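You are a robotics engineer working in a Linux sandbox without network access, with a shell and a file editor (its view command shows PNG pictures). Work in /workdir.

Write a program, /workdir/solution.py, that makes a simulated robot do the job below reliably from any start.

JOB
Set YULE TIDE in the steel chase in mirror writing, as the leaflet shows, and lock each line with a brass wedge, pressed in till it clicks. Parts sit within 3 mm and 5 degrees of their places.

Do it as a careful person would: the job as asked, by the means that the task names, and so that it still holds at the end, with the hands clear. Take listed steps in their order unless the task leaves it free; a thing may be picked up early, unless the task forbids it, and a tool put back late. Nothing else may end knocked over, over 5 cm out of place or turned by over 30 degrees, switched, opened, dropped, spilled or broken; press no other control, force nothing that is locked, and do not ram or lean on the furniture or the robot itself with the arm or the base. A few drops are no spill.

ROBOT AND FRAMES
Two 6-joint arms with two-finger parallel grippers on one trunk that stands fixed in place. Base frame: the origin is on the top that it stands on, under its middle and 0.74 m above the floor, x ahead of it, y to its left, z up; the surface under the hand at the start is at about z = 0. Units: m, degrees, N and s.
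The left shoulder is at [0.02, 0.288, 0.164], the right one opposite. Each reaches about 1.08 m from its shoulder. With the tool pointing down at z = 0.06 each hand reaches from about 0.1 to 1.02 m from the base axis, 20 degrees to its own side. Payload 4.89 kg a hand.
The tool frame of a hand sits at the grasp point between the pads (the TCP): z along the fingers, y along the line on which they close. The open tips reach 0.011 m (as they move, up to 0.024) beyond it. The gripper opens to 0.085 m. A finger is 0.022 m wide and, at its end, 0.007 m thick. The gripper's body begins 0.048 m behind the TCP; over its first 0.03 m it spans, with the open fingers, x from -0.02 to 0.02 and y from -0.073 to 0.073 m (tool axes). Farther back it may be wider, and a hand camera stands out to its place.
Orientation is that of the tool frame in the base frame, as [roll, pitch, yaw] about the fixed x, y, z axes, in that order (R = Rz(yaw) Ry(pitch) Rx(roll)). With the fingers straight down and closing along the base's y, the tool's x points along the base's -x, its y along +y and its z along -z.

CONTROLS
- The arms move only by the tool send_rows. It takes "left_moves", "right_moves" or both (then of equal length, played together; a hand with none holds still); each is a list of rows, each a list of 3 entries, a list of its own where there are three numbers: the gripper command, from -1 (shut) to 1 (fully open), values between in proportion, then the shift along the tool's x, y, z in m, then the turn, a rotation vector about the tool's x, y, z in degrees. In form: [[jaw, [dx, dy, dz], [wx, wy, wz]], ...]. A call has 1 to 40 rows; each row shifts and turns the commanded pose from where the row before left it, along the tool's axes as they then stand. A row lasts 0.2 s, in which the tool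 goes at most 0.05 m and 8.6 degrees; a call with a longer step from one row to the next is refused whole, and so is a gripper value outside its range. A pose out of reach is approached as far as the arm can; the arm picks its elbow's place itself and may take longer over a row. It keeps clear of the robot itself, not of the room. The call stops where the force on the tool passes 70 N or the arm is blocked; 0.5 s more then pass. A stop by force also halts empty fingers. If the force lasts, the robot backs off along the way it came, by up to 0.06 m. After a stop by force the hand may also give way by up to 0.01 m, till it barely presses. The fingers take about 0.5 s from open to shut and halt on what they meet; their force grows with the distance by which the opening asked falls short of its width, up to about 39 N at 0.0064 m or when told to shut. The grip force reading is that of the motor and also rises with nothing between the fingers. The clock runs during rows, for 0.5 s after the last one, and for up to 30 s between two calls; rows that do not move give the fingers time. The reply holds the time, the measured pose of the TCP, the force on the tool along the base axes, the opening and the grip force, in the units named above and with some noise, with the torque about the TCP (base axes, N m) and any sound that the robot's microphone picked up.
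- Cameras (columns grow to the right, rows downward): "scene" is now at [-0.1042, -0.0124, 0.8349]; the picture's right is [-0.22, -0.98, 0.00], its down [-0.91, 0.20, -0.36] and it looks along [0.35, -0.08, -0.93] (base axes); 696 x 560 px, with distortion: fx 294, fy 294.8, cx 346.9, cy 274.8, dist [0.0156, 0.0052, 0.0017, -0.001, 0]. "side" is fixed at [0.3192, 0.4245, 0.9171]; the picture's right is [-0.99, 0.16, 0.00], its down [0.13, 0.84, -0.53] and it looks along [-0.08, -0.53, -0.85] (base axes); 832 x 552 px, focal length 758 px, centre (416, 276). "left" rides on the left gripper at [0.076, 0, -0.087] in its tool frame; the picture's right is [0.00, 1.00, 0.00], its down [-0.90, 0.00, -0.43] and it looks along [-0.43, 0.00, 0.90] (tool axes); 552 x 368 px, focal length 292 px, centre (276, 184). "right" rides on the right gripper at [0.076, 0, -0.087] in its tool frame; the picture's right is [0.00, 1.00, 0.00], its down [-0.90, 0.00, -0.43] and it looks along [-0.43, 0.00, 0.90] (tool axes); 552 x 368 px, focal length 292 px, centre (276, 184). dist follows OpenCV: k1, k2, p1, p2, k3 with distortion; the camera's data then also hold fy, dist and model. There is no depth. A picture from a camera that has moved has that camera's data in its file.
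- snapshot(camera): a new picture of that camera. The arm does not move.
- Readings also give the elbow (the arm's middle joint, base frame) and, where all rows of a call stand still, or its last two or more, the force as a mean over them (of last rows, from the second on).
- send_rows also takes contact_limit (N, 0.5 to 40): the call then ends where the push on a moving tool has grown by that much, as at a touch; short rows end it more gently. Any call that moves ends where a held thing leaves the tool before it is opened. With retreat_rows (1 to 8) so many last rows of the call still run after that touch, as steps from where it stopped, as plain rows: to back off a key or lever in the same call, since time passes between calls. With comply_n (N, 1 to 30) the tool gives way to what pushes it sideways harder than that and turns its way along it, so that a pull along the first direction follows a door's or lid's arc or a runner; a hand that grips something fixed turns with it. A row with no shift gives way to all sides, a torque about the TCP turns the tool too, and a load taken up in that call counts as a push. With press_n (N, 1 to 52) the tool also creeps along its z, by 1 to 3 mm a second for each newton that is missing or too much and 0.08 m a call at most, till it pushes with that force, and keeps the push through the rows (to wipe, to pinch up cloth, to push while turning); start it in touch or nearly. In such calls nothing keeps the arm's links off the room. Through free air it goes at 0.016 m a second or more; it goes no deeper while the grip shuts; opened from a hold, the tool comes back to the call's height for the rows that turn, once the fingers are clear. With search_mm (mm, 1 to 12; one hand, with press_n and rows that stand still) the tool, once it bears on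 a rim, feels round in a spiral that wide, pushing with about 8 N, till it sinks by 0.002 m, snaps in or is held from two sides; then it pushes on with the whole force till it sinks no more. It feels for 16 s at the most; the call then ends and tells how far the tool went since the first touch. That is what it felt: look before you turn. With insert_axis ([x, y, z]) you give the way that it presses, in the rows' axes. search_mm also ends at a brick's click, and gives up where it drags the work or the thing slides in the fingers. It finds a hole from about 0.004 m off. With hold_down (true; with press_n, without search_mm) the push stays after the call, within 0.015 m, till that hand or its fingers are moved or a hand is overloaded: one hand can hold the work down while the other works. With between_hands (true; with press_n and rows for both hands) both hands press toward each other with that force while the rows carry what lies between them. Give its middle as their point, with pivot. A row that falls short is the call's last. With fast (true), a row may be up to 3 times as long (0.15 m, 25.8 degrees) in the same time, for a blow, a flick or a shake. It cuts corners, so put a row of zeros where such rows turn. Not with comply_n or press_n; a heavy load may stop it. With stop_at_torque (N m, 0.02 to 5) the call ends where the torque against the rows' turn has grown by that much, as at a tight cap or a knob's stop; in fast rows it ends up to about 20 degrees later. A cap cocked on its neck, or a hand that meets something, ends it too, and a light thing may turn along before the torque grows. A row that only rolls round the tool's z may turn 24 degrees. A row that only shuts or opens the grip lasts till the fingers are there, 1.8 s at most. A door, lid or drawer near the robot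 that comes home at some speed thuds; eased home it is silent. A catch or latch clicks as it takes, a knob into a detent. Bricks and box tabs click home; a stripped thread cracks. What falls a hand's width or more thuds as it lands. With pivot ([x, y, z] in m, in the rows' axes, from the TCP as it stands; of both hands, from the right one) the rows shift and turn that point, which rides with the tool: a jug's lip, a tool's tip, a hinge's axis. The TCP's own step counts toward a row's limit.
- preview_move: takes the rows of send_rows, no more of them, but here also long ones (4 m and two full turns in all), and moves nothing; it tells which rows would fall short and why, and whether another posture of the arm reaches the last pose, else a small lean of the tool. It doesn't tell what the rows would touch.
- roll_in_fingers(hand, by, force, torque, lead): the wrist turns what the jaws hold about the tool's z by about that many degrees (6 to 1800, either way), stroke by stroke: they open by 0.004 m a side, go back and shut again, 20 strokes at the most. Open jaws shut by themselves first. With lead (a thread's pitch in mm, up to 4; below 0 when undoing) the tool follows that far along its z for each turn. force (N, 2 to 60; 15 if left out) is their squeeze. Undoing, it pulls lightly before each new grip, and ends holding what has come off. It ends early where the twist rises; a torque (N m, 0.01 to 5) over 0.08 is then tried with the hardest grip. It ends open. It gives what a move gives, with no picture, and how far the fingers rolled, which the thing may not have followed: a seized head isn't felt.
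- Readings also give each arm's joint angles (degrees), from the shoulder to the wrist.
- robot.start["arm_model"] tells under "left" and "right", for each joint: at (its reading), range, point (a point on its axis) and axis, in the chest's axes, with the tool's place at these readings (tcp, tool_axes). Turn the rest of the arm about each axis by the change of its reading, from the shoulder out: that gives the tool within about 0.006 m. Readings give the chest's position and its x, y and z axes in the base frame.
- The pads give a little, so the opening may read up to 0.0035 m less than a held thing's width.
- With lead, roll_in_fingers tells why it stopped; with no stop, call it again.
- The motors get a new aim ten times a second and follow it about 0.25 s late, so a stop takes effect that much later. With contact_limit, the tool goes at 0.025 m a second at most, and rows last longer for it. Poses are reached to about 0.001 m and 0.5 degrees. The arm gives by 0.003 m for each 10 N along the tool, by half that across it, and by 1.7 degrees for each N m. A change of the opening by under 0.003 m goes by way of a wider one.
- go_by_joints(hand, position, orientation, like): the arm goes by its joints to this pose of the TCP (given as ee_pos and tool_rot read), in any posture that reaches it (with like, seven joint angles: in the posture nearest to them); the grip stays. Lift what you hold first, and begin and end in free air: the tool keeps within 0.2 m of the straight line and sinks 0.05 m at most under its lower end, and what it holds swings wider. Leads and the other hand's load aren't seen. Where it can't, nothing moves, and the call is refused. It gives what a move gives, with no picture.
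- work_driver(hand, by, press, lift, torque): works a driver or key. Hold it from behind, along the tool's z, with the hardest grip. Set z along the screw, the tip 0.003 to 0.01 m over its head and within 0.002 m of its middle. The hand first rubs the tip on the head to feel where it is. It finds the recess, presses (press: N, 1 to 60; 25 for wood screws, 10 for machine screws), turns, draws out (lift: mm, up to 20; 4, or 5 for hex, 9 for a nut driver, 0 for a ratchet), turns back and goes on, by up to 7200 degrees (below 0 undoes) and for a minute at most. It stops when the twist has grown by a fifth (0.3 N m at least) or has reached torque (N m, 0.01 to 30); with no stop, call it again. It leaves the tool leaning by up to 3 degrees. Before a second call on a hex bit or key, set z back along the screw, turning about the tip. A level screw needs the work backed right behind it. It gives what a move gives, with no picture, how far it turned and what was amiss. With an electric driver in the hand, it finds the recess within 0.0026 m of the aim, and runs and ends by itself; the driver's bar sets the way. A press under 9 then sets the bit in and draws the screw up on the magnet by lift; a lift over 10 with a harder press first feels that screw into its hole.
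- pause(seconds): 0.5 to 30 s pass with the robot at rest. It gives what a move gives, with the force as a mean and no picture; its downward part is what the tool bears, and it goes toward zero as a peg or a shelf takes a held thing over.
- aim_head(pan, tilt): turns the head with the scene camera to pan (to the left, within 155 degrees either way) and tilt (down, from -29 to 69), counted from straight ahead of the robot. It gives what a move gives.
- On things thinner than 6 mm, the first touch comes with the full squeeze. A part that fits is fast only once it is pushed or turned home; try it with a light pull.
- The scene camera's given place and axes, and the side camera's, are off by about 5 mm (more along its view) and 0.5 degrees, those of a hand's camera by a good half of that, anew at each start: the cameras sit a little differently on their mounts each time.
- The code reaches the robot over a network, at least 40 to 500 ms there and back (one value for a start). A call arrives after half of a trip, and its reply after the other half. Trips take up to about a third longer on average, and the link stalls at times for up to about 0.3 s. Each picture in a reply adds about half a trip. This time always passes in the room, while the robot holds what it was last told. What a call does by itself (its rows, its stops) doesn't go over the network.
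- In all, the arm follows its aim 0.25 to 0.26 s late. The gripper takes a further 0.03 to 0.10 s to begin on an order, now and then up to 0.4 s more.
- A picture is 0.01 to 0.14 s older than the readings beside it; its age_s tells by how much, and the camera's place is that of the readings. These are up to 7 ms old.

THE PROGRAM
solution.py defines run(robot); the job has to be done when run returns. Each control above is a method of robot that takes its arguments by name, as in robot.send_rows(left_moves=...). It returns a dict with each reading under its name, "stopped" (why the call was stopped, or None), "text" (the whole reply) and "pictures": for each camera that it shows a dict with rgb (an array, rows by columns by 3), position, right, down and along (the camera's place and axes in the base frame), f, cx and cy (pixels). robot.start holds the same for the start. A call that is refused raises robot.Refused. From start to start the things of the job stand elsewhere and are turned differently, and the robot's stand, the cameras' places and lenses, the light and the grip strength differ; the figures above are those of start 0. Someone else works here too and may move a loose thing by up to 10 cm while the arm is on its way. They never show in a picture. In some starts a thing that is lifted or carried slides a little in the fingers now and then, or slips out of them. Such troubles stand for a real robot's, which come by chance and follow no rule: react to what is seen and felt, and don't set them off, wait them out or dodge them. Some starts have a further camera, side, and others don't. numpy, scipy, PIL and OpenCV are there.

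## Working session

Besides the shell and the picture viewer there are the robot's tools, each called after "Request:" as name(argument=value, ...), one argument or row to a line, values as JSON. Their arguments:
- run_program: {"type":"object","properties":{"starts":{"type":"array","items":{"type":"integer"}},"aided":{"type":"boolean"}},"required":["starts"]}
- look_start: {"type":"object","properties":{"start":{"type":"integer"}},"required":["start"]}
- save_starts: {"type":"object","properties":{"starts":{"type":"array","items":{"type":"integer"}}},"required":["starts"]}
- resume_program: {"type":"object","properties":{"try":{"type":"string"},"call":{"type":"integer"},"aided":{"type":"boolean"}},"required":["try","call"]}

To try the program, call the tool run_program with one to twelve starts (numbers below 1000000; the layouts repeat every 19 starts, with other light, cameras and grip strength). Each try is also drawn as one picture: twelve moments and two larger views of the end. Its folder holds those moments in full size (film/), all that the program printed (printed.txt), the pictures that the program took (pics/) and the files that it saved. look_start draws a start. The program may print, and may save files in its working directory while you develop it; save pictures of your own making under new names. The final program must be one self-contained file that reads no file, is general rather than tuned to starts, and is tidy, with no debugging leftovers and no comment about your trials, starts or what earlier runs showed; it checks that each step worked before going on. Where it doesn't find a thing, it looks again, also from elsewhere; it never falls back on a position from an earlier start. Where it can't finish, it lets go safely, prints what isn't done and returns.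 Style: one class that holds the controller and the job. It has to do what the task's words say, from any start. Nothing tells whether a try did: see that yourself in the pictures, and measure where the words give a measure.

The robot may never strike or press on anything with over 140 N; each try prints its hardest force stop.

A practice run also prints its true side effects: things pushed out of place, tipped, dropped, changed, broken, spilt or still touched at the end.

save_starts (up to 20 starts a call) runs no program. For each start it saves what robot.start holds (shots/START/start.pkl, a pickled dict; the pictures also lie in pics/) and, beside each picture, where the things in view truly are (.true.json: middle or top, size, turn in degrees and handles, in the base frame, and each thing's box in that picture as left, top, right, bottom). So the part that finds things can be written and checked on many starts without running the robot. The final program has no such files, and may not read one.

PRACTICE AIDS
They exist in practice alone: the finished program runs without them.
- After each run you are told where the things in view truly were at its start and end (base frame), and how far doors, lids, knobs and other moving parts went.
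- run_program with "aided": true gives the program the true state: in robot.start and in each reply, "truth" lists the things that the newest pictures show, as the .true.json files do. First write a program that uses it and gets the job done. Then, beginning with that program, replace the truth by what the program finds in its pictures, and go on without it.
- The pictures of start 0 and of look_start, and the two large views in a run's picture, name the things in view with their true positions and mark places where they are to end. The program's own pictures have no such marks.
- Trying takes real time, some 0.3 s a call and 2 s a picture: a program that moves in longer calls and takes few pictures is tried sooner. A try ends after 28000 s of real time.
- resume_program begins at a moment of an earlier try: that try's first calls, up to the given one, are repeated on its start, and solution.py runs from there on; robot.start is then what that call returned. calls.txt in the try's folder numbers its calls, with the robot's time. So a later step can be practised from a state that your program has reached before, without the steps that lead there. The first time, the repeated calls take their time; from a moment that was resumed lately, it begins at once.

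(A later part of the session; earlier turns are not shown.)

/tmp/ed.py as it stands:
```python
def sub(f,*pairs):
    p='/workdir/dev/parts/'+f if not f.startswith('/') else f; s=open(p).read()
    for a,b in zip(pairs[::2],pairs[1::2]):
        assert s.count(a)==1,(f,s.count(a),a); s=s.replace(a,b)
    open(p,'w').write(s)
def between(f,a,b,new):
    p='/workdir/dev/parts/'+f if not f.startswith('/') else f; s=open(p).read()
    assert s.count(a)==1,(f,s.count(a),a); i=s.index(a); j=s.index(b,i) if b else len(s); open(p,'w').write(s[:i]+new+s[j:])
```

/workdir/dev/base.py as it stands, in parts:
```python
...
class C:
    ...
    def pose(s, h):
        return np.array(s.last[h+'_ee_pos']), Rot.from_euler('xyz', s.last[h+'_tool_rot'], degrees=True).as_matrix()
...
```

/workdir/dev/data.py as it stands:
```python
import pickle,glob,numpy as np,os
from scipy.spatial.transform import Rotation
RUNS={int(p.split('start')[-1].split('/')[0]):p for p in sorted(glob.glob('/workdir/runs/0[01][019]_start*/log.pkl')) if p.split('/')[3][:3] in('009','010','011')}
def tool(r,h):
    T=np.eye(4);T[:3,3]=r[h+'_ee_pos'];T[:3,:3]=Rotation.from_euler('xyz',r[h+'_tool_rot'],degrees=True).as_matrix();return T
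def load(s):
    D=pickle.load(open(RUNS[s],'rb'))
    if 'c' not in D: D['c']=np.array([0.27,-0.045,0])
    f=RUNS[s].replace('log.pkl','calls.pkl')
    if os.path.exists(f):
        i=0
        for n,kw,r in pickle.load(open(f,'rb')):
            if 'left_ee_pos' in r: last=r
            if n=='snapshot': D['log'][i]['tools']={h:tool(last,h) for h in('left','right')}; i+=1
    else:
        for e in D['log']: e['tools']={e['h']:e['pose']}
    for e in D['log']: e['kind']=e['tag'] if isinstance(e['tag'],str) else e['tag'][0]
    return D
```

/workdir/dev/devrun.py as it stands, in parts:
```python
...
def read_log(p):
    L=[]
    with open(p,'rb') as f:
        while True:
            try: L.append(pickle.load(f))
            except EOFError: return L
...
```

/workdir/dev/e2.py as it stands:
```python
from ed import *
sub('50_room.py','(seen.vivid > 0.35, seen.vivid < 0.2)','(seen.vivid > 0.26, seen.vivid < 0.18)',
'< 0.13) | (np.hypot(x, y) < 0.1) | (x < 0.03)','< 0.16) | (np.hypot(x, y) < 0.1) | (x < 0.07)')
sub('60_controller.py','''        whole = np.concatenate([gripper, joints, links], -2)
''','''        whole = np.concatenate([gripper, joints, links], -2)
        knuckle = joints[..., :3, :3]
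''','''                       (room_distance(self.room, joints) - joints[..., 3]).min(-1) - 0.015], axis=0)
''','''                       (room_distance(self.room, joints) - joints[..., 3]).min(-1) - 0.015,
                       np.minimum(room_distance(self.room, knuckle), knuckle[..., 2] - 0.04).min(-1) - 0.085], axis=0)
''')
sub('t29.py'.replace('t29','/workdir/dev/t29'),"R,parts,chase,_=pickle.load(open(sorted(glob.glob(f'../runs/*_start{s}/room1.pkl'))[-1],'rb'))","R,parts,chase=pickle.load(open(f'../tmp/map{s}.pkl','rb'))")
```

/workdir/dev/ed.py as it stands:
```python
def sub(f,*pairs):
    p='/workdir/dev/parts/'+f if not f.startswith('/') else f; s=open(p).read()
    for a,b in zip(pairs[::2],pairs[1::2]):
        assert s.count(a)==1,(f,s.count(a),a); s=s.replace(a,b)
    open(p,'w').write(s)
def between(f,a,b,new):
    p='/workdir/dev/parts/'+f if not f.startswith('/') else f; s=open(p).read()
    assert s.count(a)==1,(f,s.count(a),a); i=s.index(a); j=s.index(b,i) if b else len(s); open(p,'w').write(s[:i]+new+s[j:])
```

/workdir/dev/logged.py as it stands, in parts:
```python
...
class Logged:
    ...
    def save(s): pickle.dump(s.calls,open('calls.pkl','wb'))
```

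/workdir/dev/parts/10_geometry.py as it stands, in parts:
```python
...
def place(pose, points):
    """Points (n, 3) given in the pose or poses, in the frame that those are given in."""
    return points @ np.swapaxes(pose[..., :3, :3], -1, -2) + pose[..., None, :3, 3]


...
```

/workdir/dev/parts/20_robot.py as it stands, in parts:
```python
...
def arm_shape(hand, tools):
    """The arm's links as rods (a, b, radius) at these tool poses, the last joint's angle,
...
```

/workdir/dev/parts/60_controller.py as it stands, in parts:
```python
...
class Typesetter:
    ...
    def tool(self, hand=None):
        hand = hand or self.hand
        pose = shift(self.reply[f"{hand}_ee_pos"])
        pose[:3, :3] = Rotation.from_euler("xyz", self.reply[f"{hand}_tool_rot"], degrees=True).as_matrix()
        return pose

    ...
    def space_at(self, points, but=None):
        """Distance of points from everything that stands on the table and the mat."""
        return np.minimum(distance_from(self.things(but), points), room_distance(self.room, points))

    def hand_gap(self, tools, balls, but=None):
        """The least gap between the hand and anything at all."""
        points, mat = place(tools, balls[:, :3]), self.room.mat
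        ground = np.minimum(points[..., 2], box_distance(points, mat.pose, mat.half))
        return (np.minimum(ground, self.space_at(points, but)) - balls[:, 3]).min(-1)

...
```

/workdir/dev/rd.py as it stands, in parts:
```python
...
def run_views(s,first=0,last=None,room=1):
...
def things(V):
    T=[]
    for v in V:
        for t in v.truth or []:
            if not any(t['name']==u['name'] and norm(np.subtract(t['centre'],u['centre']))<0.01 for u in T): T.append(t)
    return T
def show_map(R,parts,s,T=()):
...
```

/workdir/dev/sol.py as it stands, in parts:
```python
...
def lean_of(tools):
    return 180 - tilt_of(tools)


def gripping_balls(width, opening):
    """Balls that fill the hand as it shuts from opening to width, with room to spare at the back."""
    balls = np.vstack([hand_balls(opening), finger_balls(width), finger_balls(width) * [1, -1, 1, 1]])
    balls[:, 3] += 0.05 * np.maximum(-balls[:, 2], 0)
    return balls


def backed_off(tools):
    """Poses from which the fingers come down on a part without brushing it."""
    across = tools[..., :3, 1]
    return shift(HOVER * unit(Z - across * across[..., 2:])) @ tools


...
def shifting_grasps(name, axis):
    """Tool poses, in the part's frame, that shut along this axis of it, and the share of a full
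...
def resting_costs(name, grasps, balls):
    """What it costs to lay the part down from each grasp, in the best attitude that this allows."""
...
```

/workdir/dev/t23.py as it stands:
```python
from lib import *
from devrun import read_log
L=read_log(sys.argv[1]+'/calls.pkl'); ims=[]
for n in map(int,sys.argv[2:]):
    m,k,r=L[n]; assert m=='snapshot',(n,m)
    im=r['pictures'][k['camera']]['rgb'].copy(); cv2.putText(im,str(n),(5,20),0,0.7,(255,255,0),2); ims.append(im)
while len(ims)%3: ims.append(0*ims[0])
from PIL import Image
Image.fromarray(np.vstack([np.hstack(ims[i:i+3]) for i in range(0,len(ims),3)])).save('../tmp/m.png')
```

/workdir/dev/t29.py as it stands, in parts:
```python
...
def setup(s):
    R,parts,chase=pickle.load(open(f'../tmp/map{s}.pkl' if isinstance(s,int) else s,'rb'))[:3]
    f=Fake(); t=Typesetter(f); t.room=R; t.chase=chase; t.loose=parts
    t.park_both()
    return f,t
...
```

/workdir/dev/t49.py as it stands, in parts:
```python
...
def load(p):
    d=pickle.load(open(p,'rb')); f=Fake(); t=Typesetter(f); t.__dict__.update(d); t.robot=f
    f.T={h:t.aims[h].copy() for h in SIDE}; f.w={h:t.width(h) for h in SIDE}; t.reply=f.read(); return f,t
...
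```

View /workdir/runs/020_start132/film.png

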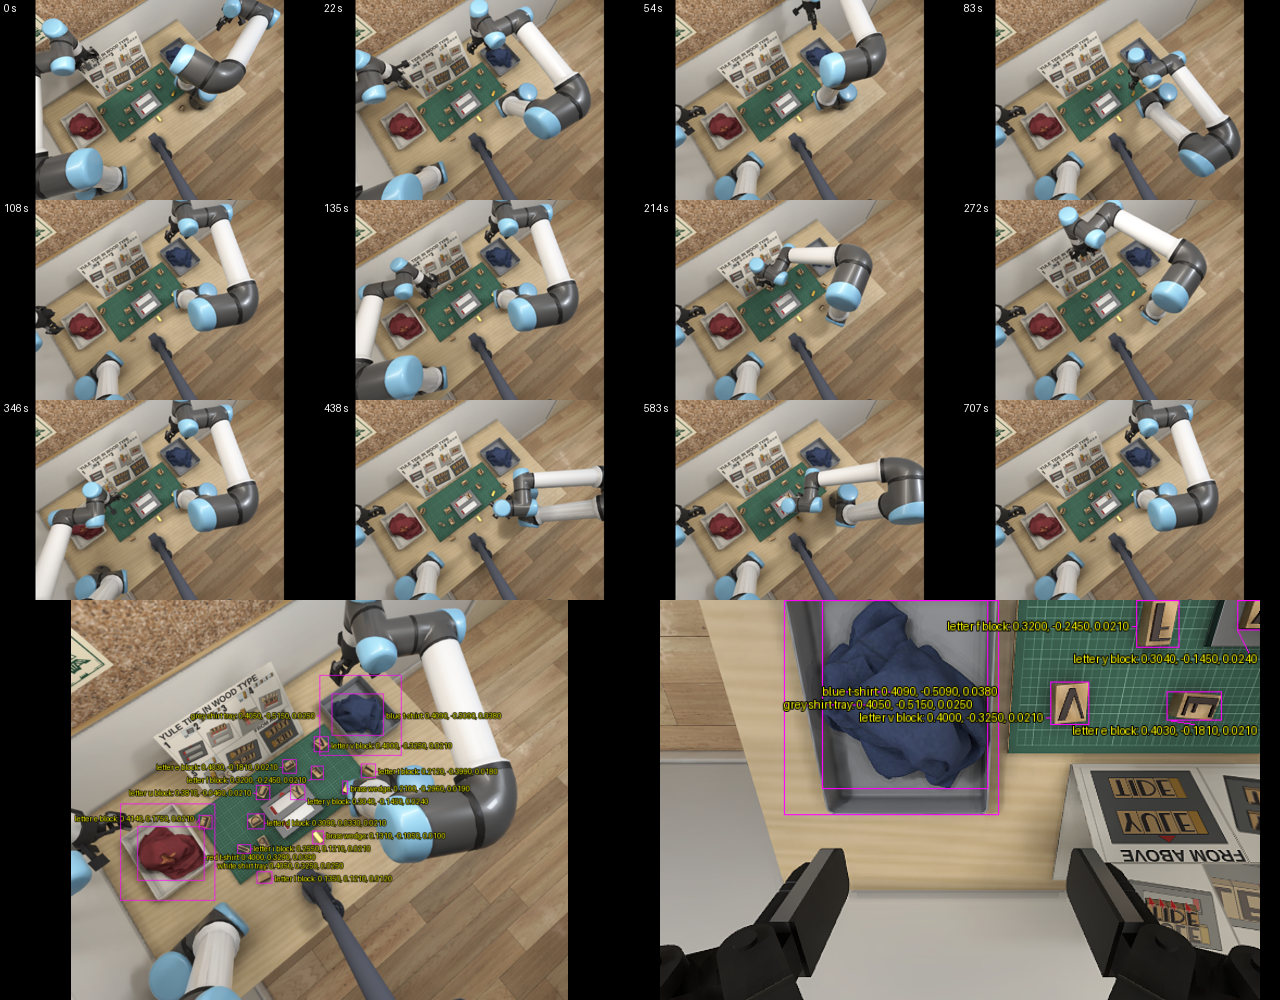

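```bash
cd /workdir/dev; python t29.py ../runs/020_start117/room1.pkl 559 265; cat rd.py; python - <<'EOF'
from devrun import *
L=read_log('../runs/020_start117/calls.pkl'); print([n for n in range(530,560) if L[n][0]=='snapshot'])
EOF
```

```text
E [0.5595 0.2653 0.0115] 0.0 parks [array([0.42, 0.33, 0.31]), array([ 0.42, -0.33,  0.31])] [-1.   -0.52] [0.704 0.52 ]
axis 0 left n 1898 gap ok 202 arm ok 324 both 0 best gap -0.0014 m -0.016 z [-0. -0. -1.] x [ 0.17  0.99 -0.  ] slack 0.144
axis 0 left n 1898 gap ok 202 arm ok 324 both 0 best gap -0.0014 m -0.016 z [-0. -0. -1.] x [ 0.17  0.99 -0.  ] slack 0.144
axis 0 right n 1898 gap ok 202 arm ok 0 both 0 best gap -0.0004 m -0.054 z [-0.06 -0.34 -0.94] x [ 0.16  0.93 -0.34] slack -0.034
axis 0 right n 1898 gap ok 202 arm ok 0 both 0 best gap -0.0004 m -0.054 z [-0.06 -0.34 -0.94] x [ 0.16  0.93 -0.34] slack -0.034
axis 1 left n 1576 gap ok 0 arm ok 45 both 0 best gap -0.0049 m -0.020 z [ 0. -0. -1.] x [-0.99  0.17 -0.  ] slack 0.180
axis 1 left n 1576 gap ok 0 arm ok 45 both 0 best gap -0.0049 m -0.020 z [ 0. -0. -1.] x [-0.99  0.17 -0.  ] slack 0.180
axis 1 right n 1576 gap ok 0 arm ok 0 both 0 best gap -0.0057 m -0.025 z [ 0.17 -0.03 -0.98] x [-0.97  0.17 -0.17] slack 0.075
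axis 1 right n 1576 gap ok 0 arm ok 356 both 0 best gap -0.0057 m -0.016 z [ 0.34 -0.06 -0.94] x [-0.93  0.16 -0.34] slack 0.083
[]
# views from the log of a run
from lib import *
from devrun import read_log
from data import tool
import re,os
def folder(s): return s if isinstance(s,str) and '/' in s else sorted(p for p in glob.glob(f'/workdir/runs/*_start{s}') if os.path.exists(p+'/room1.pkl'))[-1]
def surveys(s): return [int(n) for n in re.findall(r'\[(\d+)\] SURVEY',open(folder(s)+'/trace.txt').read())]
def run_views(s,first=0,last=None,room=1):
    F=folder(s); R,parts,chase,mounts=pickle.load(open(F+f'/room{room}.pkl','rb')); last=last or surveys(s)[0]; G={}; V=[]
    with open(F+'/calls.pkl','rb') as f:
        for n in range(last+1):
            m,k,r=pickle.load(f)
            if 'left_ee_pos' in r: prev=r
            if m=='snapshot':
                h=k['camera']; pic=r['pictures'][h]
                if G.get(h) is None: G[h]=white_balance(pic['rgb'])
                if n>=first:
                    v=make_view(pic,h,mounts[h],G[h],robot_balls({g:tool(prev,g) for g in SIDE},{g:min(OPEN,prev[g+'_gripper_width']) for g in SIDE},h))
                    v.n=n; v.truth=r.get('truth'); v.tool=tool(prev,h); V.append(v)
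    return V,chase
def things(V):
    T=[]
    for v in V:
        for t in v.truth or []:
            if not any(t['name']==u['name'] and norm(np.subtract(t['centre'],u['centre']))<0.01 for u in T): T.append(t)
    return T
def show_map(R,parts,s,T=()):
    H=((R.spans==0)*LEVELS).max(-1)
    im=cv2.applyColorMap(np.uint8(H/0.27*255),cv2.COLORMAP_TURBO)[...,::-1].copy(); im[H==0]=255
    im=cv2.resize(im,None,fx=2,fy=2,interpolation=0)
    px=lambda p:np.int32(np.round((p[:,1::-1]-[MAP_Y[0],MAP_X[0]])/CELL*2+0.5))
    box=lambda pose,half,col:cv2.polylines(im,[cv2.convexHull(px(place(pose,grid([-1,1],[-1,1],[-1,1])*half)))],True,col)
    for p in parts: box(p.pose,SHAPES[p.name].half,(0,0,0))
    box(R.mat.pose,R.mat.half,(0,150,0))
    for t in T:
        if 'tray' in t['name']: box(shift(t['centre'])@turn(Z,t['yaw']),np.array(t['size'])/2,(255,0,255))
    im=im[::-1,::-1][40:,60:-60].copy(); cv2.putText(im,str(s),(10,30),0,1,(0,0,0),2); return im
[533, 538, 544, 550, 556]
```

View /workdir/runs/020_start117/film/11_1110s.png

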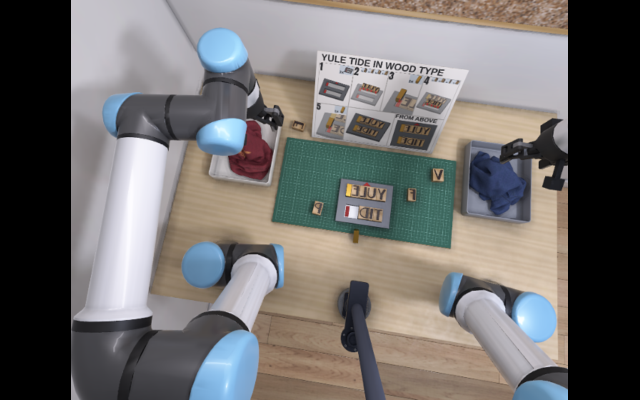

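```bash
cd /workdir/dev; python t23.py ../runs/020_start117 533 538; cat > t52.py <<'EOF'
from rd import *
from PIL import Image
R,parts,chase=pickle.load(open(sys.argv[1]+'/room1.pkl','rb'))[:3]
V,_=run_views(sys.argv[1]); T=things(V)
im=show_map(R,parts,'',T); m=np.array(Image.open('../tmp/m.png'))[:,:1104]
im=cv2.resize(im,None,fx=1104/im.shape[1],fy=1104/im.shape[1],interpolation=0)
Image.fromarray(np.vstack([im,m])).save('../tmp/m2.png')
for t in T:
    if 'leaf' in t['name'] or 'tray' in t['name']: print(t)
print([v.camera[:3,3].round(2) for v in V])
EOF
python t52.py ../runs/020_start117
```

```text
{'name': 'white shirt tray', 'centre': [0.455, 0.425, 0.025], 'size': [0.2, 0.25, 0.05], 'yaw': -90.0, 'tilt': 0, 'foot_top_z': [0.0, 0.05]}
{'name': 'grey shirt tray', 'centre': [0.455, -0.415, 0.025], 'size': [0.2, 0.25, 0.05], 'yaw': -90.0, 'tilt': 0, 'foot_top_z': [0.0, 0.05]}
{'name': 'type leaflet', 'centre': [0.625, 0.005, 0.133], 'size': [0.42, 0.193, 0.265], 'yaw': -90.0, 'tilt': 0, 'foot_top_z': [0.0, 0.265]}
[array([ 0.28, -0.12,  0.41]), array([0.28, 0.12, 0.41]), array([0.57, 0.14, 0.41]), array([0.52, 0.43, 0.41]), array([ 0.56, -0.13,  0.41]), array([ 0.52, -0.41,  0.41]), array([ 0.65, -0.09,  0.39]), array([ 0.3 , -0.35,  0.37]), array([ 0.42, -0.25,  0.29]), array([ 0.21, -0.27,  0.29]), array([ 0.17, -0.08,  0.29]), array([ 0.4 , -0.08,  0.29]), array([0.66, 0.11, 0.39]), array([0.3 , 0.36, 0.37]), array([0.42, 0.27, 0.29]), array([0.21, 0.28, 0.29]), array([0.17, 0.1 , 0.29]), array([0.4 , 0.1 , 0.29]), array([0.32, 0.01, 0.21]), array([0.21, 0.01, 0.19]), array([ 0.32, -0.1 ,  0.19]), array([0.32, 0.01, 0.21]), array([0.21, 0.01, 0.19]), array([ 0.32, -0.09,  0.19])]
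```

View /workdir/tmp/m2.png

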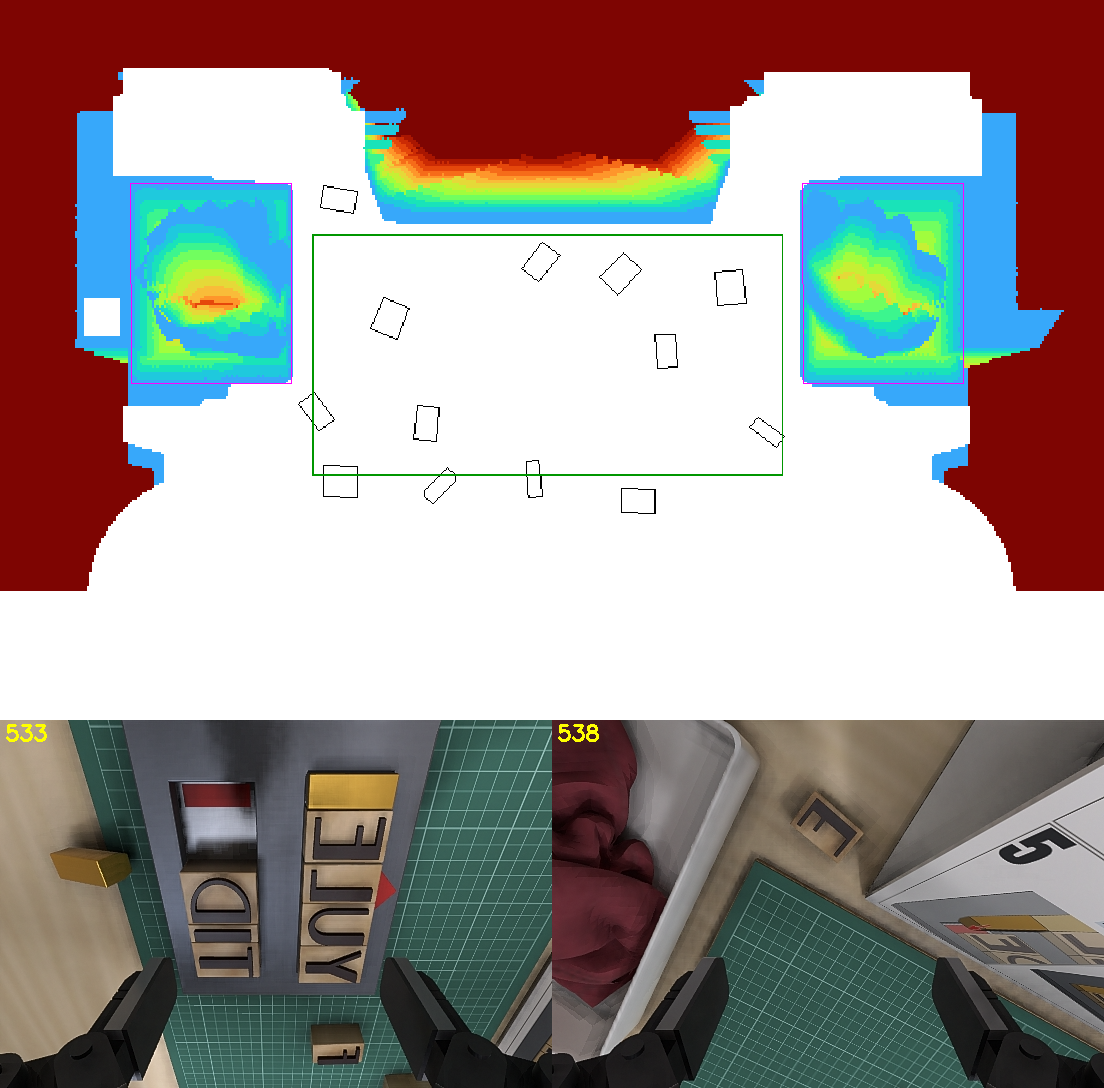

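```bash
cd /workdir/dev; ls -d ../runs/*_start3 ../runs/*_start22; grep -n "0.56\|0.559" -A3 ../runs/017_start3/trace.txt ../runs/017_start22/trace.txt 2>/dev/null| cut -c1-200 | tail -20; cat > t53.py <<'EOF'
from t49 import *
from collections import Counter
f,t=setup(sys.argv[1]); xy=np.array(sys.argv[2:4],float)/1e3
part=min(t.loose,key=lambda p:norm(p.pose[:2,3]-xy))
for axis,width in enumerate(2*SHAPES[part.name].half):
    g,hold=shifting_grasps(part.name,axis); c=resting_costs(part.name,g,gripping_balls(width,width+0.014))
    ok=(hold>0.16)&(c<np.inf)&(lean_of(part.pose@g)<MOST_LEAN); T=part.pose@g[ok]
    if not ok.any(): continue
    balls=gripping_balls(width,width+0.008); gap=t.hand_gap(T,balls,part)
    for h in SIDE:
        D=parts(t,h,T,t.parks[OTHER[h]]); D2=parts(t,h,backed_off(T),t.parks[OTHER[h]]); D={k:np.minimum(D[k],D2[k]) for k in D}
        rows={}
        for i in range(len(T)):
            key=(tuple(T[i,:3,2].round(2)),round(float(T[i,1,0]),1))
            k=min(D,key=lambda k:D[k][i]); sc=min(gap[i]*3,D[k][i])
            if key not in rows or sc>rows[key][0]:
                P=place(T[i],balls[:,:3]); j=(t.space_at(P,part)-balls[:,3]).argmin()
                rows[key]=(sc,gap[i],balls[j].round(3),P[j].round(3),{q:round(float(D[q][i]),3) for q in D if D[q][i]<0.005})
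        for key,r in sorted(rows.items(),key=lambda kr:-kr[1][0])[:5]: print(axis,h,np.array(key[0]),key[1],'gap %.4f'%r[1],*r[2:])
EOF
python t53.py ../runs/020_start117/room1.pkl 559 265
```

```text
../runs/010_start3
../runs/014_start3
../runs/016_start3
../runs/017_start3
../runs/017_start3/trace.txt:102:[682]   identify 2 E t0 q0.78 sure [0.559 0.264 0.012] {} | true E t0 err [-0.5 -0.7 -0.5] dyaw 0.3
../runs/017_start3/trace.txt-103-[682]   way E left c13.6 shift lean0 ax0 sp14
../runs/017_start3/trace.txt-104-[689]     pick_up E q0.72 d [-0.4  1.4  0. ] [ 0.   0.  -0.4] 
../runs/017_start3/trace.txt-105-[700] LAID E [0.396 0.228 0.02 ] t0 lean0
0 left [-0. -0. -1.] 1.0 gap -0.0009 [ 0.     0.051 -0.055  0.018] [0.608 0.245 0.096] {'knuckle': -0.015}
0 left [-0. -0. -1.] -1.0 gap -0.0025 [ 0.085  0.    -0.105  0.031] [0.543 0.17  0.146] {'knuckle': -0.015}
0 left [ 0.03  0.17 -0.98] 1.0 gap -0.0040 [-0.02   0.02  -0.1    0.025] [0.574 0.229 0.136] {'knuckle': -0.016}
0 left [ 0.03  0.17 -0.98] -1.0 gap -0.0042 [ 0.085  0.    -0.105  0.031] [0.543 0.169 0.13 ] {'knuckle': -0.016}
0 left [-0.03 -0.17 -0.98] 1.0 gap 0.0119 [ 0.012 -0.024 -0.024  0.009] [0.542 0.302 0.062] {'knuckle': -0.016}
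0 right [ 0.03  0.17 -0.98] 1.0 gap -0.0108 [ 0.     0.051 -0.07   0.018] [0.606 0.231 0.11 ] {'jroom': -0.025, 'knuckle': -0.053}
0 right [ 0.03  0.17 -0.98] -1.0 gap -0.0108 [ 0.    -0.051 -0.07   0.018] [0.606 0.231 0.11 ] {'jroom': -0.025, 'knuckle': -0.053}
0 right [-0.06 -0.34 -0.94] 0.9 gap 0.0013 [ 0.085  0.    -0.105  0.031] [0.581 0.39  0.111] {'slack': -0.049, 'other': -0.015, 'jroom': -0.025, 'knuckle': -0.053}
0 right [-0.06 -0.34 -0.94] -0.9 gap 0.0085 [-0.007  0.03  -0.06   0.016] [0.536 0.308 0.095] {'slack': -0.049, 'other': -0.015, 'jroom': -0.025, 'knuckle': -0.053}
0 right [ 0.06  0.34 -0.94] 0.9 gap -0.0171 [ 0.     0.051 -0.07   0.018] [0.605 0.226 0.106] {'jroom': -0.026, 'knuckle': -0.054}
1 left [-0.17  0.03 -0.98] 0.2 gap -0.0049 [ 0.    -0.053 -0.055  0.018] [0.553 0.212 0.093] {}
1 left [ 0. -0. -1.] 0.2 gap -0.0049 [-0.005 -0.047 -0.029  0.011] [0.556 0.218 0.069] {'knuckle': -0.019}
1 left [ 0. -0. -1.] -0.2 gap -0.0075 [ 0.085  0.    -0.105  0.031] [0.637 0.252 0.145] {'slack': -0.009, 'knuckle': -0.022}
1 left [ 0.49 -0.08 -0.87] 0.1 gap -0.0088 [ 0.     0.053 -0.055  0.018] [0.533 0.324 0.085] {'jroom': 0.002, 'knuckle': -0.026}
1 left [ 0.49 -0.08 -0.87] -0.1 gap -0.0088 [ 0.    -0.053 -0.055  0.018] [0.527 0.325 0.085] {'slack': -0.006, 'jroom': 0.004, 'knuckle': -0.024}
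1 right [ 0.17 -0.03 -0.98] 0.2 gap -0.0057 [ 0.     0.053 -0.055  0.018] [0.543 0.322 0.092] {'other': -0.019, 'jroom': 0.004, 'knuckle': -0.024}
1 right [ 0.17 -0.03 -0.98] -0.2 gap -0.0057 [ 0.    -0.053 -0.055  0.018] [0.543 0.322 0.092] {'other': -0.019, 'jroom': 0.004, 'knuckle': -0.024}
1 right [ 0.34 -0.06 -0.94] 0.2 gap -0.0084 [-0.005 -0.047 -0.029  0.011] [0.552 0.219 0.06 ] {'other': -0.035, 'knuckle': -0.017}
1 right [ 0.34 -0.06 -0.94] -0.2 gap -0.0084 [ 0.005  0.047 -0.029  0.011] [0.552 0.219 0.06 ] {'other': -0.035, 'knuckle': -0.017}
1 right [ 0.76 -0.13 -0.64] 0.1 gap -0.0147 [ 0.     0.053 -0.055  0.018] [0.512 0.327 0.071] {'other': -0.035}ls: cannot access '../runs/*_start22': No such file or directory
```

```bash
cd /workdir/dev; grep -ln "knuckle" *.py old/* parts_014/* 2>/dev/null; grep -n "knuckle" -B2 -A8 parts_014/60_controller.py | head -40; grep -h "leant\|stopped:" ../runs/*/trace.txt | cut -c1-170 | sed 's/^\[[0-9]*\] //' | sort | uniq -c | sort -rn | head -20; grep -l "leant\|stopped:" ../runs/*/trace.txt; grep -h "preview:" ../runs/*/trace.txt | sed 's/.*(row [0-9]*: //; s/; short by.*//' | sort | uniq -c | sort -rn | head
```

```text
e2.py
sol.py
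sol_018.py
t34.py
t49.py
    115 stopped: stopped in row 3 (left hand): it sank and bears again, or is held from two sides; the commanded pose is now th
     92 stopped: stopped in row 3 (right hand): it sank and bears again, or is held from two sides; the commanded pose is now t
      5 stopped: stopped in row 3 (right hand): the held thing left the tool; the commanded pose is now the measured one
      2 stopped: stopped in row 3 (left hand): the held thing left the tool; the commanded pose is now the measured one
      2 stopped: stopped in row 24 (left hand): the held thing left the tool; the commanded pose is now the measured one
      2 stopped: stopped in row 10 (left hand): the held thing left the tool; the commanded pose is now the measured one
      1 text: the left forearm leant on something, up to 61 N
      1 text: the left forearm leant on something, up to 60 N
      1 text: the left forearm leant on something, up to 49 N
      1 text: the left forearm leant on something, up to 28 N
      1 stopped: stopped in row 9 (left hand): the held thing left the tool; the commanded pose is now the measured one
      1 stopped: stopped in row 7 (left hand): the held thing left the tool; the commanded pose is now the measured one
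      1 stopped: stopped in row 5 (left hand): the held thing left the tool; the commanded pose is now the measured one
      1 stopped: stopped in row 30 (right hand): the held thing left the tool; the commanded pose is now the measured one
      1 stopped: stopped in row 28 (left hand): the held thing left the tool; the commanded pose is now the measured one
      1 stopped: stopped in row 12 (right hand): the held thing left the tool; the commanded pose is now the measured one
      1 stopped: stopped in row 12 (left hand): the held thing left the tool; the commanded pose is now the measured one
      1 stopped: stopped in row 11 (right hand): the held thing left the tool; the commanded pose is now the measured one
      1 stopped: stopped in row 1 (right hand): the held thing left the tool; the commanded pose is now the measured one
../runs/013_start14/trace.txt
../runs/014_start0/trace.txt
../runs/014_start11/trace.txt
../runs/014_start13/trace.txt
../runs/014_start16/trace.txt
../runs/014_start18/trace.txt
../runs/014_start2/trace.txt
../runs/014_start3/trace.txt
../runs/014_start4/trace.txt
../runs/014_start5/trace.txt
../runs/014_start6/trace.txt
../runs/014_start7/trace.txt
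../runs/014_start8/trace.txt
../runs/015_start0/trace.txt
../runs/015_start1/trace.txt
../runs/015_start10/trace.txt
../runs/015_start12/trace.txt
../runs/015_start14/trace.txt
../runs/015_start15/trace.txt
../runs/015_start16/trace.txt
../runs/015_start17/trace.txt
../runs/015_start18/trace.txt
../runs/015_start2/trace.txt
../runs/015_start7/trace.txt
../runs/015_start9/trace.txt
../runs/017_start0/trace.txt
../runs/017_start11/trace.txt
../runs/017_start13/trace.txt
../runs/017_start16/trace.txt
../runs/017_start18/trace.txt
../runs/017_start2/trace.txt
../runs/017_start3/trace.txt
../runs/017_start4/trace.txt
../runs/017_start5/trace.txt
../runs/017_start6/trace.txt
../runs/017_start8/trace.txt
../runs/017_start9/trace.txt
../runs/018_start18/trace.txt
../runs/018_start23/trace.txt
../runs/018_start28/trace.txt
../runs/018_start29/trace.txt
../runs/018_start33/trace.txt
../runs/018_start37/trace.txt
../runs/018_start39/trace.txt
../runs/018_start4/trace.txt
../runs/020_start102/trace.txt
../runs/020_start103/trace.txt
../runs/020_start112/trace.txt
../runs/020_start113/trace.txt
../runs/020_start114/trace.txt
../runs/020_start115/trace.txt
../runs/020_start116/trace.txt
../runs/020_start117/trace.txt
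../runs/020_start118/trace.txt
    326 the arm would meet the robot's body
    154 the arm would meet the other arm
      2 the arm would meet the robot's 
```

```bash
cd /workdir/dev; grep -n "leant" -B3 -A2 ../runs/*/trace.txt | cut -c1-220; cat t34.py; grep -n "knuckle" -B3 -A3 e2.py
```

```text
../runs/014_start2/trace.txt-104-[635]   identify 5 I t90 q0.76 sure [0.416 0.247 0.016] {} | true I t90 err [0.8 0.3 0. ] dyaw 14.5
../runs/014_start2/trace.txt-105-[635]   way I left c15.3 shift lean60 ax1 sp14
../runs/014_start2/trace.txt-106-[640]     pick_up I q0.57 d [ 0.   0.1 -0.3] [0.1 0.  0. ] 
../runs/014_start2/trace.txt:107:[645] text: the left forearm leant on something, up to 60 N
../runs/014_start2/trace.txt:108:[646] text: the left forearm leant on something, up to 61 N
../runs/014_start2/trace.txt:109:[647] text: the left forearm leant on something, up to 28 N
../runs/014_start2/trace.txt-110-[656] LAID I [0.45 0.21 0.02] t0 lean30
../runs/014_start2/trace.txt-111-[666]   identify 2 I t0 q0.85 sure [0.452 0.211 0.02 ] {} | true I t0 err [ 1.1 -0.  -0.5] dyaw -0.7
--
../runs/014_start3/trace.txt-7-[129]   identify 3 Y t28 q0.88 sure [0.205 0.263 0.017] {} | true Y t28 err [-1.  -0.2 -1.4] dyaw 0.4
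../runs/014_start3/trace.txt-8-[129]   way Y left c11.4 shift lean32 ax1 sp14
../runs/014_start3/trace.txt-9-[134]     pick_up Y q0.84 d [0.1 0.  0. ] [-0.  -0.   0.1] 
../runs/014_start3/trace.txt:10:[147] text: the left forearm leant on something, up to 49 N
../runs/014_start3/trace.txt-11-[149] LAID Y [0.45  0.102 0.02 ] t0 lean60
../runs/014_start3/trace.txt-12-[159]   identify 2 Y t0 q0.96 sure [0.448 0.102 0.02 ] {} | true Y t0 err [ 0.2 -0.5 -0.5] dyaw 0.1
# which arm term binds for parts with no way
from t29 import *
def terms(self,hand,tools):
    rods, roll, slack = arm_shape(hand, tools)
    base, shoulder, upper_arm, elbow, forearm, wrist, neck, _ = rods.values()
    other = (self.aims if hand == self.hand else self.parks)[OTHER[hand]]
    gripper = hand_balls(OPEN); gripper = place_balls(tools, np.vstack([gripper[:-5:3], gripper[-5:]]))
    joints, links = rod_balls([wrist, neck], 3), rod_balls([upper_arm, elbow, forearm], 6)
    whole = np.concatenate([gripper, joints, links], -2); knuckle = joints[..., :3, :3]
    return np.array([slack, rod_gap(gripper, [base, shoulder, upper_arm, forearm]) - 0.012, rod_gap(whole, HEAD_POLE) - 0.005,
       rod_gap(whole, arm_shape(OTHER[hand], other)[0].values()) - 0.012,(wall_distance(self.room, whole) - whole[..., 3]).min(-1),
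       (room_distance(self.room, joints) - joints[..., 3]).min(-1) - 0.015, np.minimum(room_distance(self.room, knuckle), knuckle[..., 2] - 0.04).min(-1) - 0.085])
N='slack self pole other wall joints knuckle'.split()
def why(t,part):
    out=[]
    for h in SIDE:
        best=(-9,)
        for axis,width in enumerate(2*SHAPES[part.name].half):
            g,hold=shifting_grasps(part.name,axis); c=resting_costs(part.name,g,gripping_balls(width,width+0.014))
            ok=(hold>0.35)&(c<np.inf)&(lean_of(part.pose@g)<MOST_LEAN); T=part.pose@g[ok]
            if not ok.any(): continue
            T=T[t.hand_gap(T,gripping_balls(width,width+0.008),part)>0.0015]
            if not len(T): continue
            M=np.minimum(terms(t,h,T),terms(t,h,backed_off(T))); i=M.min(0).argmax()
            best=max(best,(M.min(0)[i],axis,' '.join('%s %.0f'%(n,m*1e3) for n,m in zip(N,M[:,i]) if m<0.002)))
        out.append((h,*best[1:]))
    print(part.name,(part.pose[:2,3]*1e3).round(),'yaw %.0f'%rotation_of(part.pose)[2],out)
for s,x,y in ((16,232,317),(18,211,-398)):
    f,t=setup(s); why(t,min(t.loose,key=lambda p:norm(p.pose[:2,3]*1e3-[x,y])))
for p in sorted(glob.glob('../tmp/noway*.pkl')):
    s=int(p[12:-4]); f,t=setup(s); print('start',s,t.chase[:2,3])
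    for part in pickle.load(open(p,'rb')): t.loose=[part]; why(t,part)
3-'< 0.13) | (np.hypot(x, y) < 0.1) | (x < 0.03)','< 0.16) | (np.hypot(x, y) < 0.1) | (x < 0.07)')
4-sub('60_controller.py','''        whole = np.concatenate([gripper, joints, links], -2)
5-''','''        whole = np.concatenate([gripper, joints, links], -2)
6:        knuckle = joints[..., :3, :3]
7-''','''                       (room_distance(self.room, joints) - joints[..., 3]).min(-1) - 0.015], axis=0)
8-''','''                       (room_distance(self.room, joints) - joints[..., 3]).min(-1) - 0.015,
9:                       np.minimum(room_distance(self.room, knuckle), knuckle[..., 2] - 0.04).min(-1) - 0.085], axis=0)
10-''')
11-sub('t29.py'.replace('t29','/workdir/dev/t29'),"R,parts,chase,_=pickle.load(open(sorted(glob.glob(f'../runs/*_start{s}/room1.pkl'))[-1],'rb'))","R,parts,chase=pickle.load(open(f'../tmp/map{s}.pkl','rb'))")
```

```bash
cd /workdir/dev; cat > t54.py <<'EOF'
from rd import *
for F,ns in (('../runs/014_start2',(643,644,645,646,647,648)),('../runs/014_start3',(145,146,147,148))):
    L=read_log(F+'/calls.pkl'); T=things([SimpleNamespace(truth=r.get('truth')) for m,k,r in L[:130] if m=='snapshot'])
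    print([(t['name'],t['centre'],t['size']) for t in T if 'shirt' in t['name'] and t['centre'][1]>0])
    for n in ns:
        m,k,r=L[n]
        if m!='send_rows': continue
        rods=arm_shape('left',tool(r,'left'))[0]
        print(n,'leant' in r['text'],'tcp',r['left_ee_pos'],'elbow',rods['forearm'][0].round(3),r['left_elbow'],'end',rods['forearm'][1].round(3),'w1',rods['wrist'][1].round(3),'w2',rods['neck'][1].round(3),r['left_wrist_force'])
print(L[0][2]['arm_model']['left'])
EOF
python t54.py
```

```text
Traceback (most recent call last):
  File "/workdir/dev/t54.py", line 4, in <module>
    print([(t['name'],t['centre'],t['size']) for t in T if 'shirt' in t['name'] and t['centre'][1]>0])
                                  ~^^^^^^^^
KeyError: 'size'
```

```bash
cd /workdir/dev; sed -i "s/t\['size'\]) for/t.get('size'),t.get('foot_top_z')) for/" t54.py; python t54.py
```

```text
[('red t-shirt', [0.45, 0.429, 0.039], None, None), ('white shirt tray', [0.455, 0.425, 0.025], [0.2, 0.25, 0.05], [0.0, 0.05])]
643 False tcp [0.4029, 0.2396, 0.0626] elbow [0.249 0.281 0.518] [0.2467, 0.274, 0.5179] end [0.234 0.292 0.127] w1 [0.155 0.184 0.127] w2 [0.221 0.136 0.184] [-0.4, 0.0, -1.1]
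644 False tcp [0.4015, 0.2404, 0.0615] elbow [0.251 0.28  0.517] [0.2453, 0.274, 0.5181] end [0.233 0.293 0.126] w1 [0.154 0.185 0.126] w2 [0.22  0.136 0.183] [-0.2, 0.3, -0.1]
645 True tcp [0.4024, 0.2378, 0.0358] elbow [0.284 0.253 0.484] [0.28, 0.2462, 0.4853] end [0.234 0.291 0.097] w1 [0.154 0.183 0.097] w2 [0.219 0.135 0.155] [-0.4, -0.5, -0.4]
646 True tcp [0.4023, 0.2388, 0.0347] elbow [0.285 0.254 0.484] [0.2785, 0.2473, 0.4847] end [0.234 0.292 0.097] w1 [0.154 0.184 0.097] w2 [0.219 0.135 0.155] [1.1, -0.2, 1.5]
647 True tcp [0.4024, 0.2397, 0.1025] elbow [0.196 0.32  0.554] [0.1911, 0.3139, 0.5518] end [0.233 0.293 0.165] w1 [0.154 0.185 0.165] w2 [0.22  0.136 0.223] [0.2, 0.0, 0.9]
648 False tcp [0.4027, 0.2396, 0.1102] elbow [0.184 0.329 0.56 ] [0.1803, 0.3234, 0.5591] end [0.234 0.292 0.173] w1 [0.154 0.184 0.173] w2 [0.22  0.136 0.231] [-0.6, 0.3, -0.9]
[('red t-shirt', [0.45, 0.429, 0.039], None, None), ('white shirt tray', [0.455, 0.425, 0.025], [0.2, 0.25, 0.05], [0.0, 0.05])]
146 False tcp [0.4389, 0.1029, 0.05] elbow [0.275 0.241 0.484] [0.2704, 0.2339, 0.4817] end [0.269 0.245 0.092] w1 [0.183 0.142 0.092] w2 [0.23  0.103 0.172] [0.5, 0.4, 0.1]
147 True tcp [0.4398, 0.1017, 0.0418] elbow [0.282 0.234 0.476] [0.2769, 0.2297, 0.4749] end [0.27  0.244 0.084] w1 [0.184 0.141 0.084] w2 [0.231 0.102 0.164] [0.4, -0.3, 0.1]
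148 False tcp [0.4398, 0.1017, 0.0418] elbow [0.282 0.234 0.476] [0.2769, 0.2297, 0.4749] end [0.27  0.244 0.084] w1 [0.184 0.141 0.084] w2 [0.231 0.102 0.164] [0.1, -0.5, 0.6]
{'at': [-19.96, -16.21, 0.0, 112.44, 96.23, 90.0, -19.96], 'range': [[-170.0, 170.0], [-95.0, 112.0], [0.0, 0.0], [2.0, 164.0], [-66.0, 273.0], [-170.0, 170.0], [-175.0, 175.0]], 'point': [[0.06, 0.42, 0.0], [0.1071, 0.2903, 0.0], [0.1071, 0.2903, 0.0], [-0.0491, 0.3729, 0.4081], [0.3172, 0.5059, 0.3656], [0.3605, 0.3866, 0.3656], [0.4545, 0.4207, 0.2656]], 'axis': [[0.0, 0.0, -1.0], [-0.3413, 0.9399, 0.0], [0.0, 0.0, 0.0], [-0.3413, 0.9399, 0.0], [0.3413, -0.9399, 0.0], [0.9399, 0.3413, 0.0], [0.0, 0.0001, 1.0]], 'slides': [False, False, False, False, False, False, False], 'tcp': [0.4545, 0.4207, 0.1235], 'tool_axes': [[-1.0, 0.0, 0.0], [0.0, 1.0, -0.0001], [0.0, -0.0001, -1.0]]}
```

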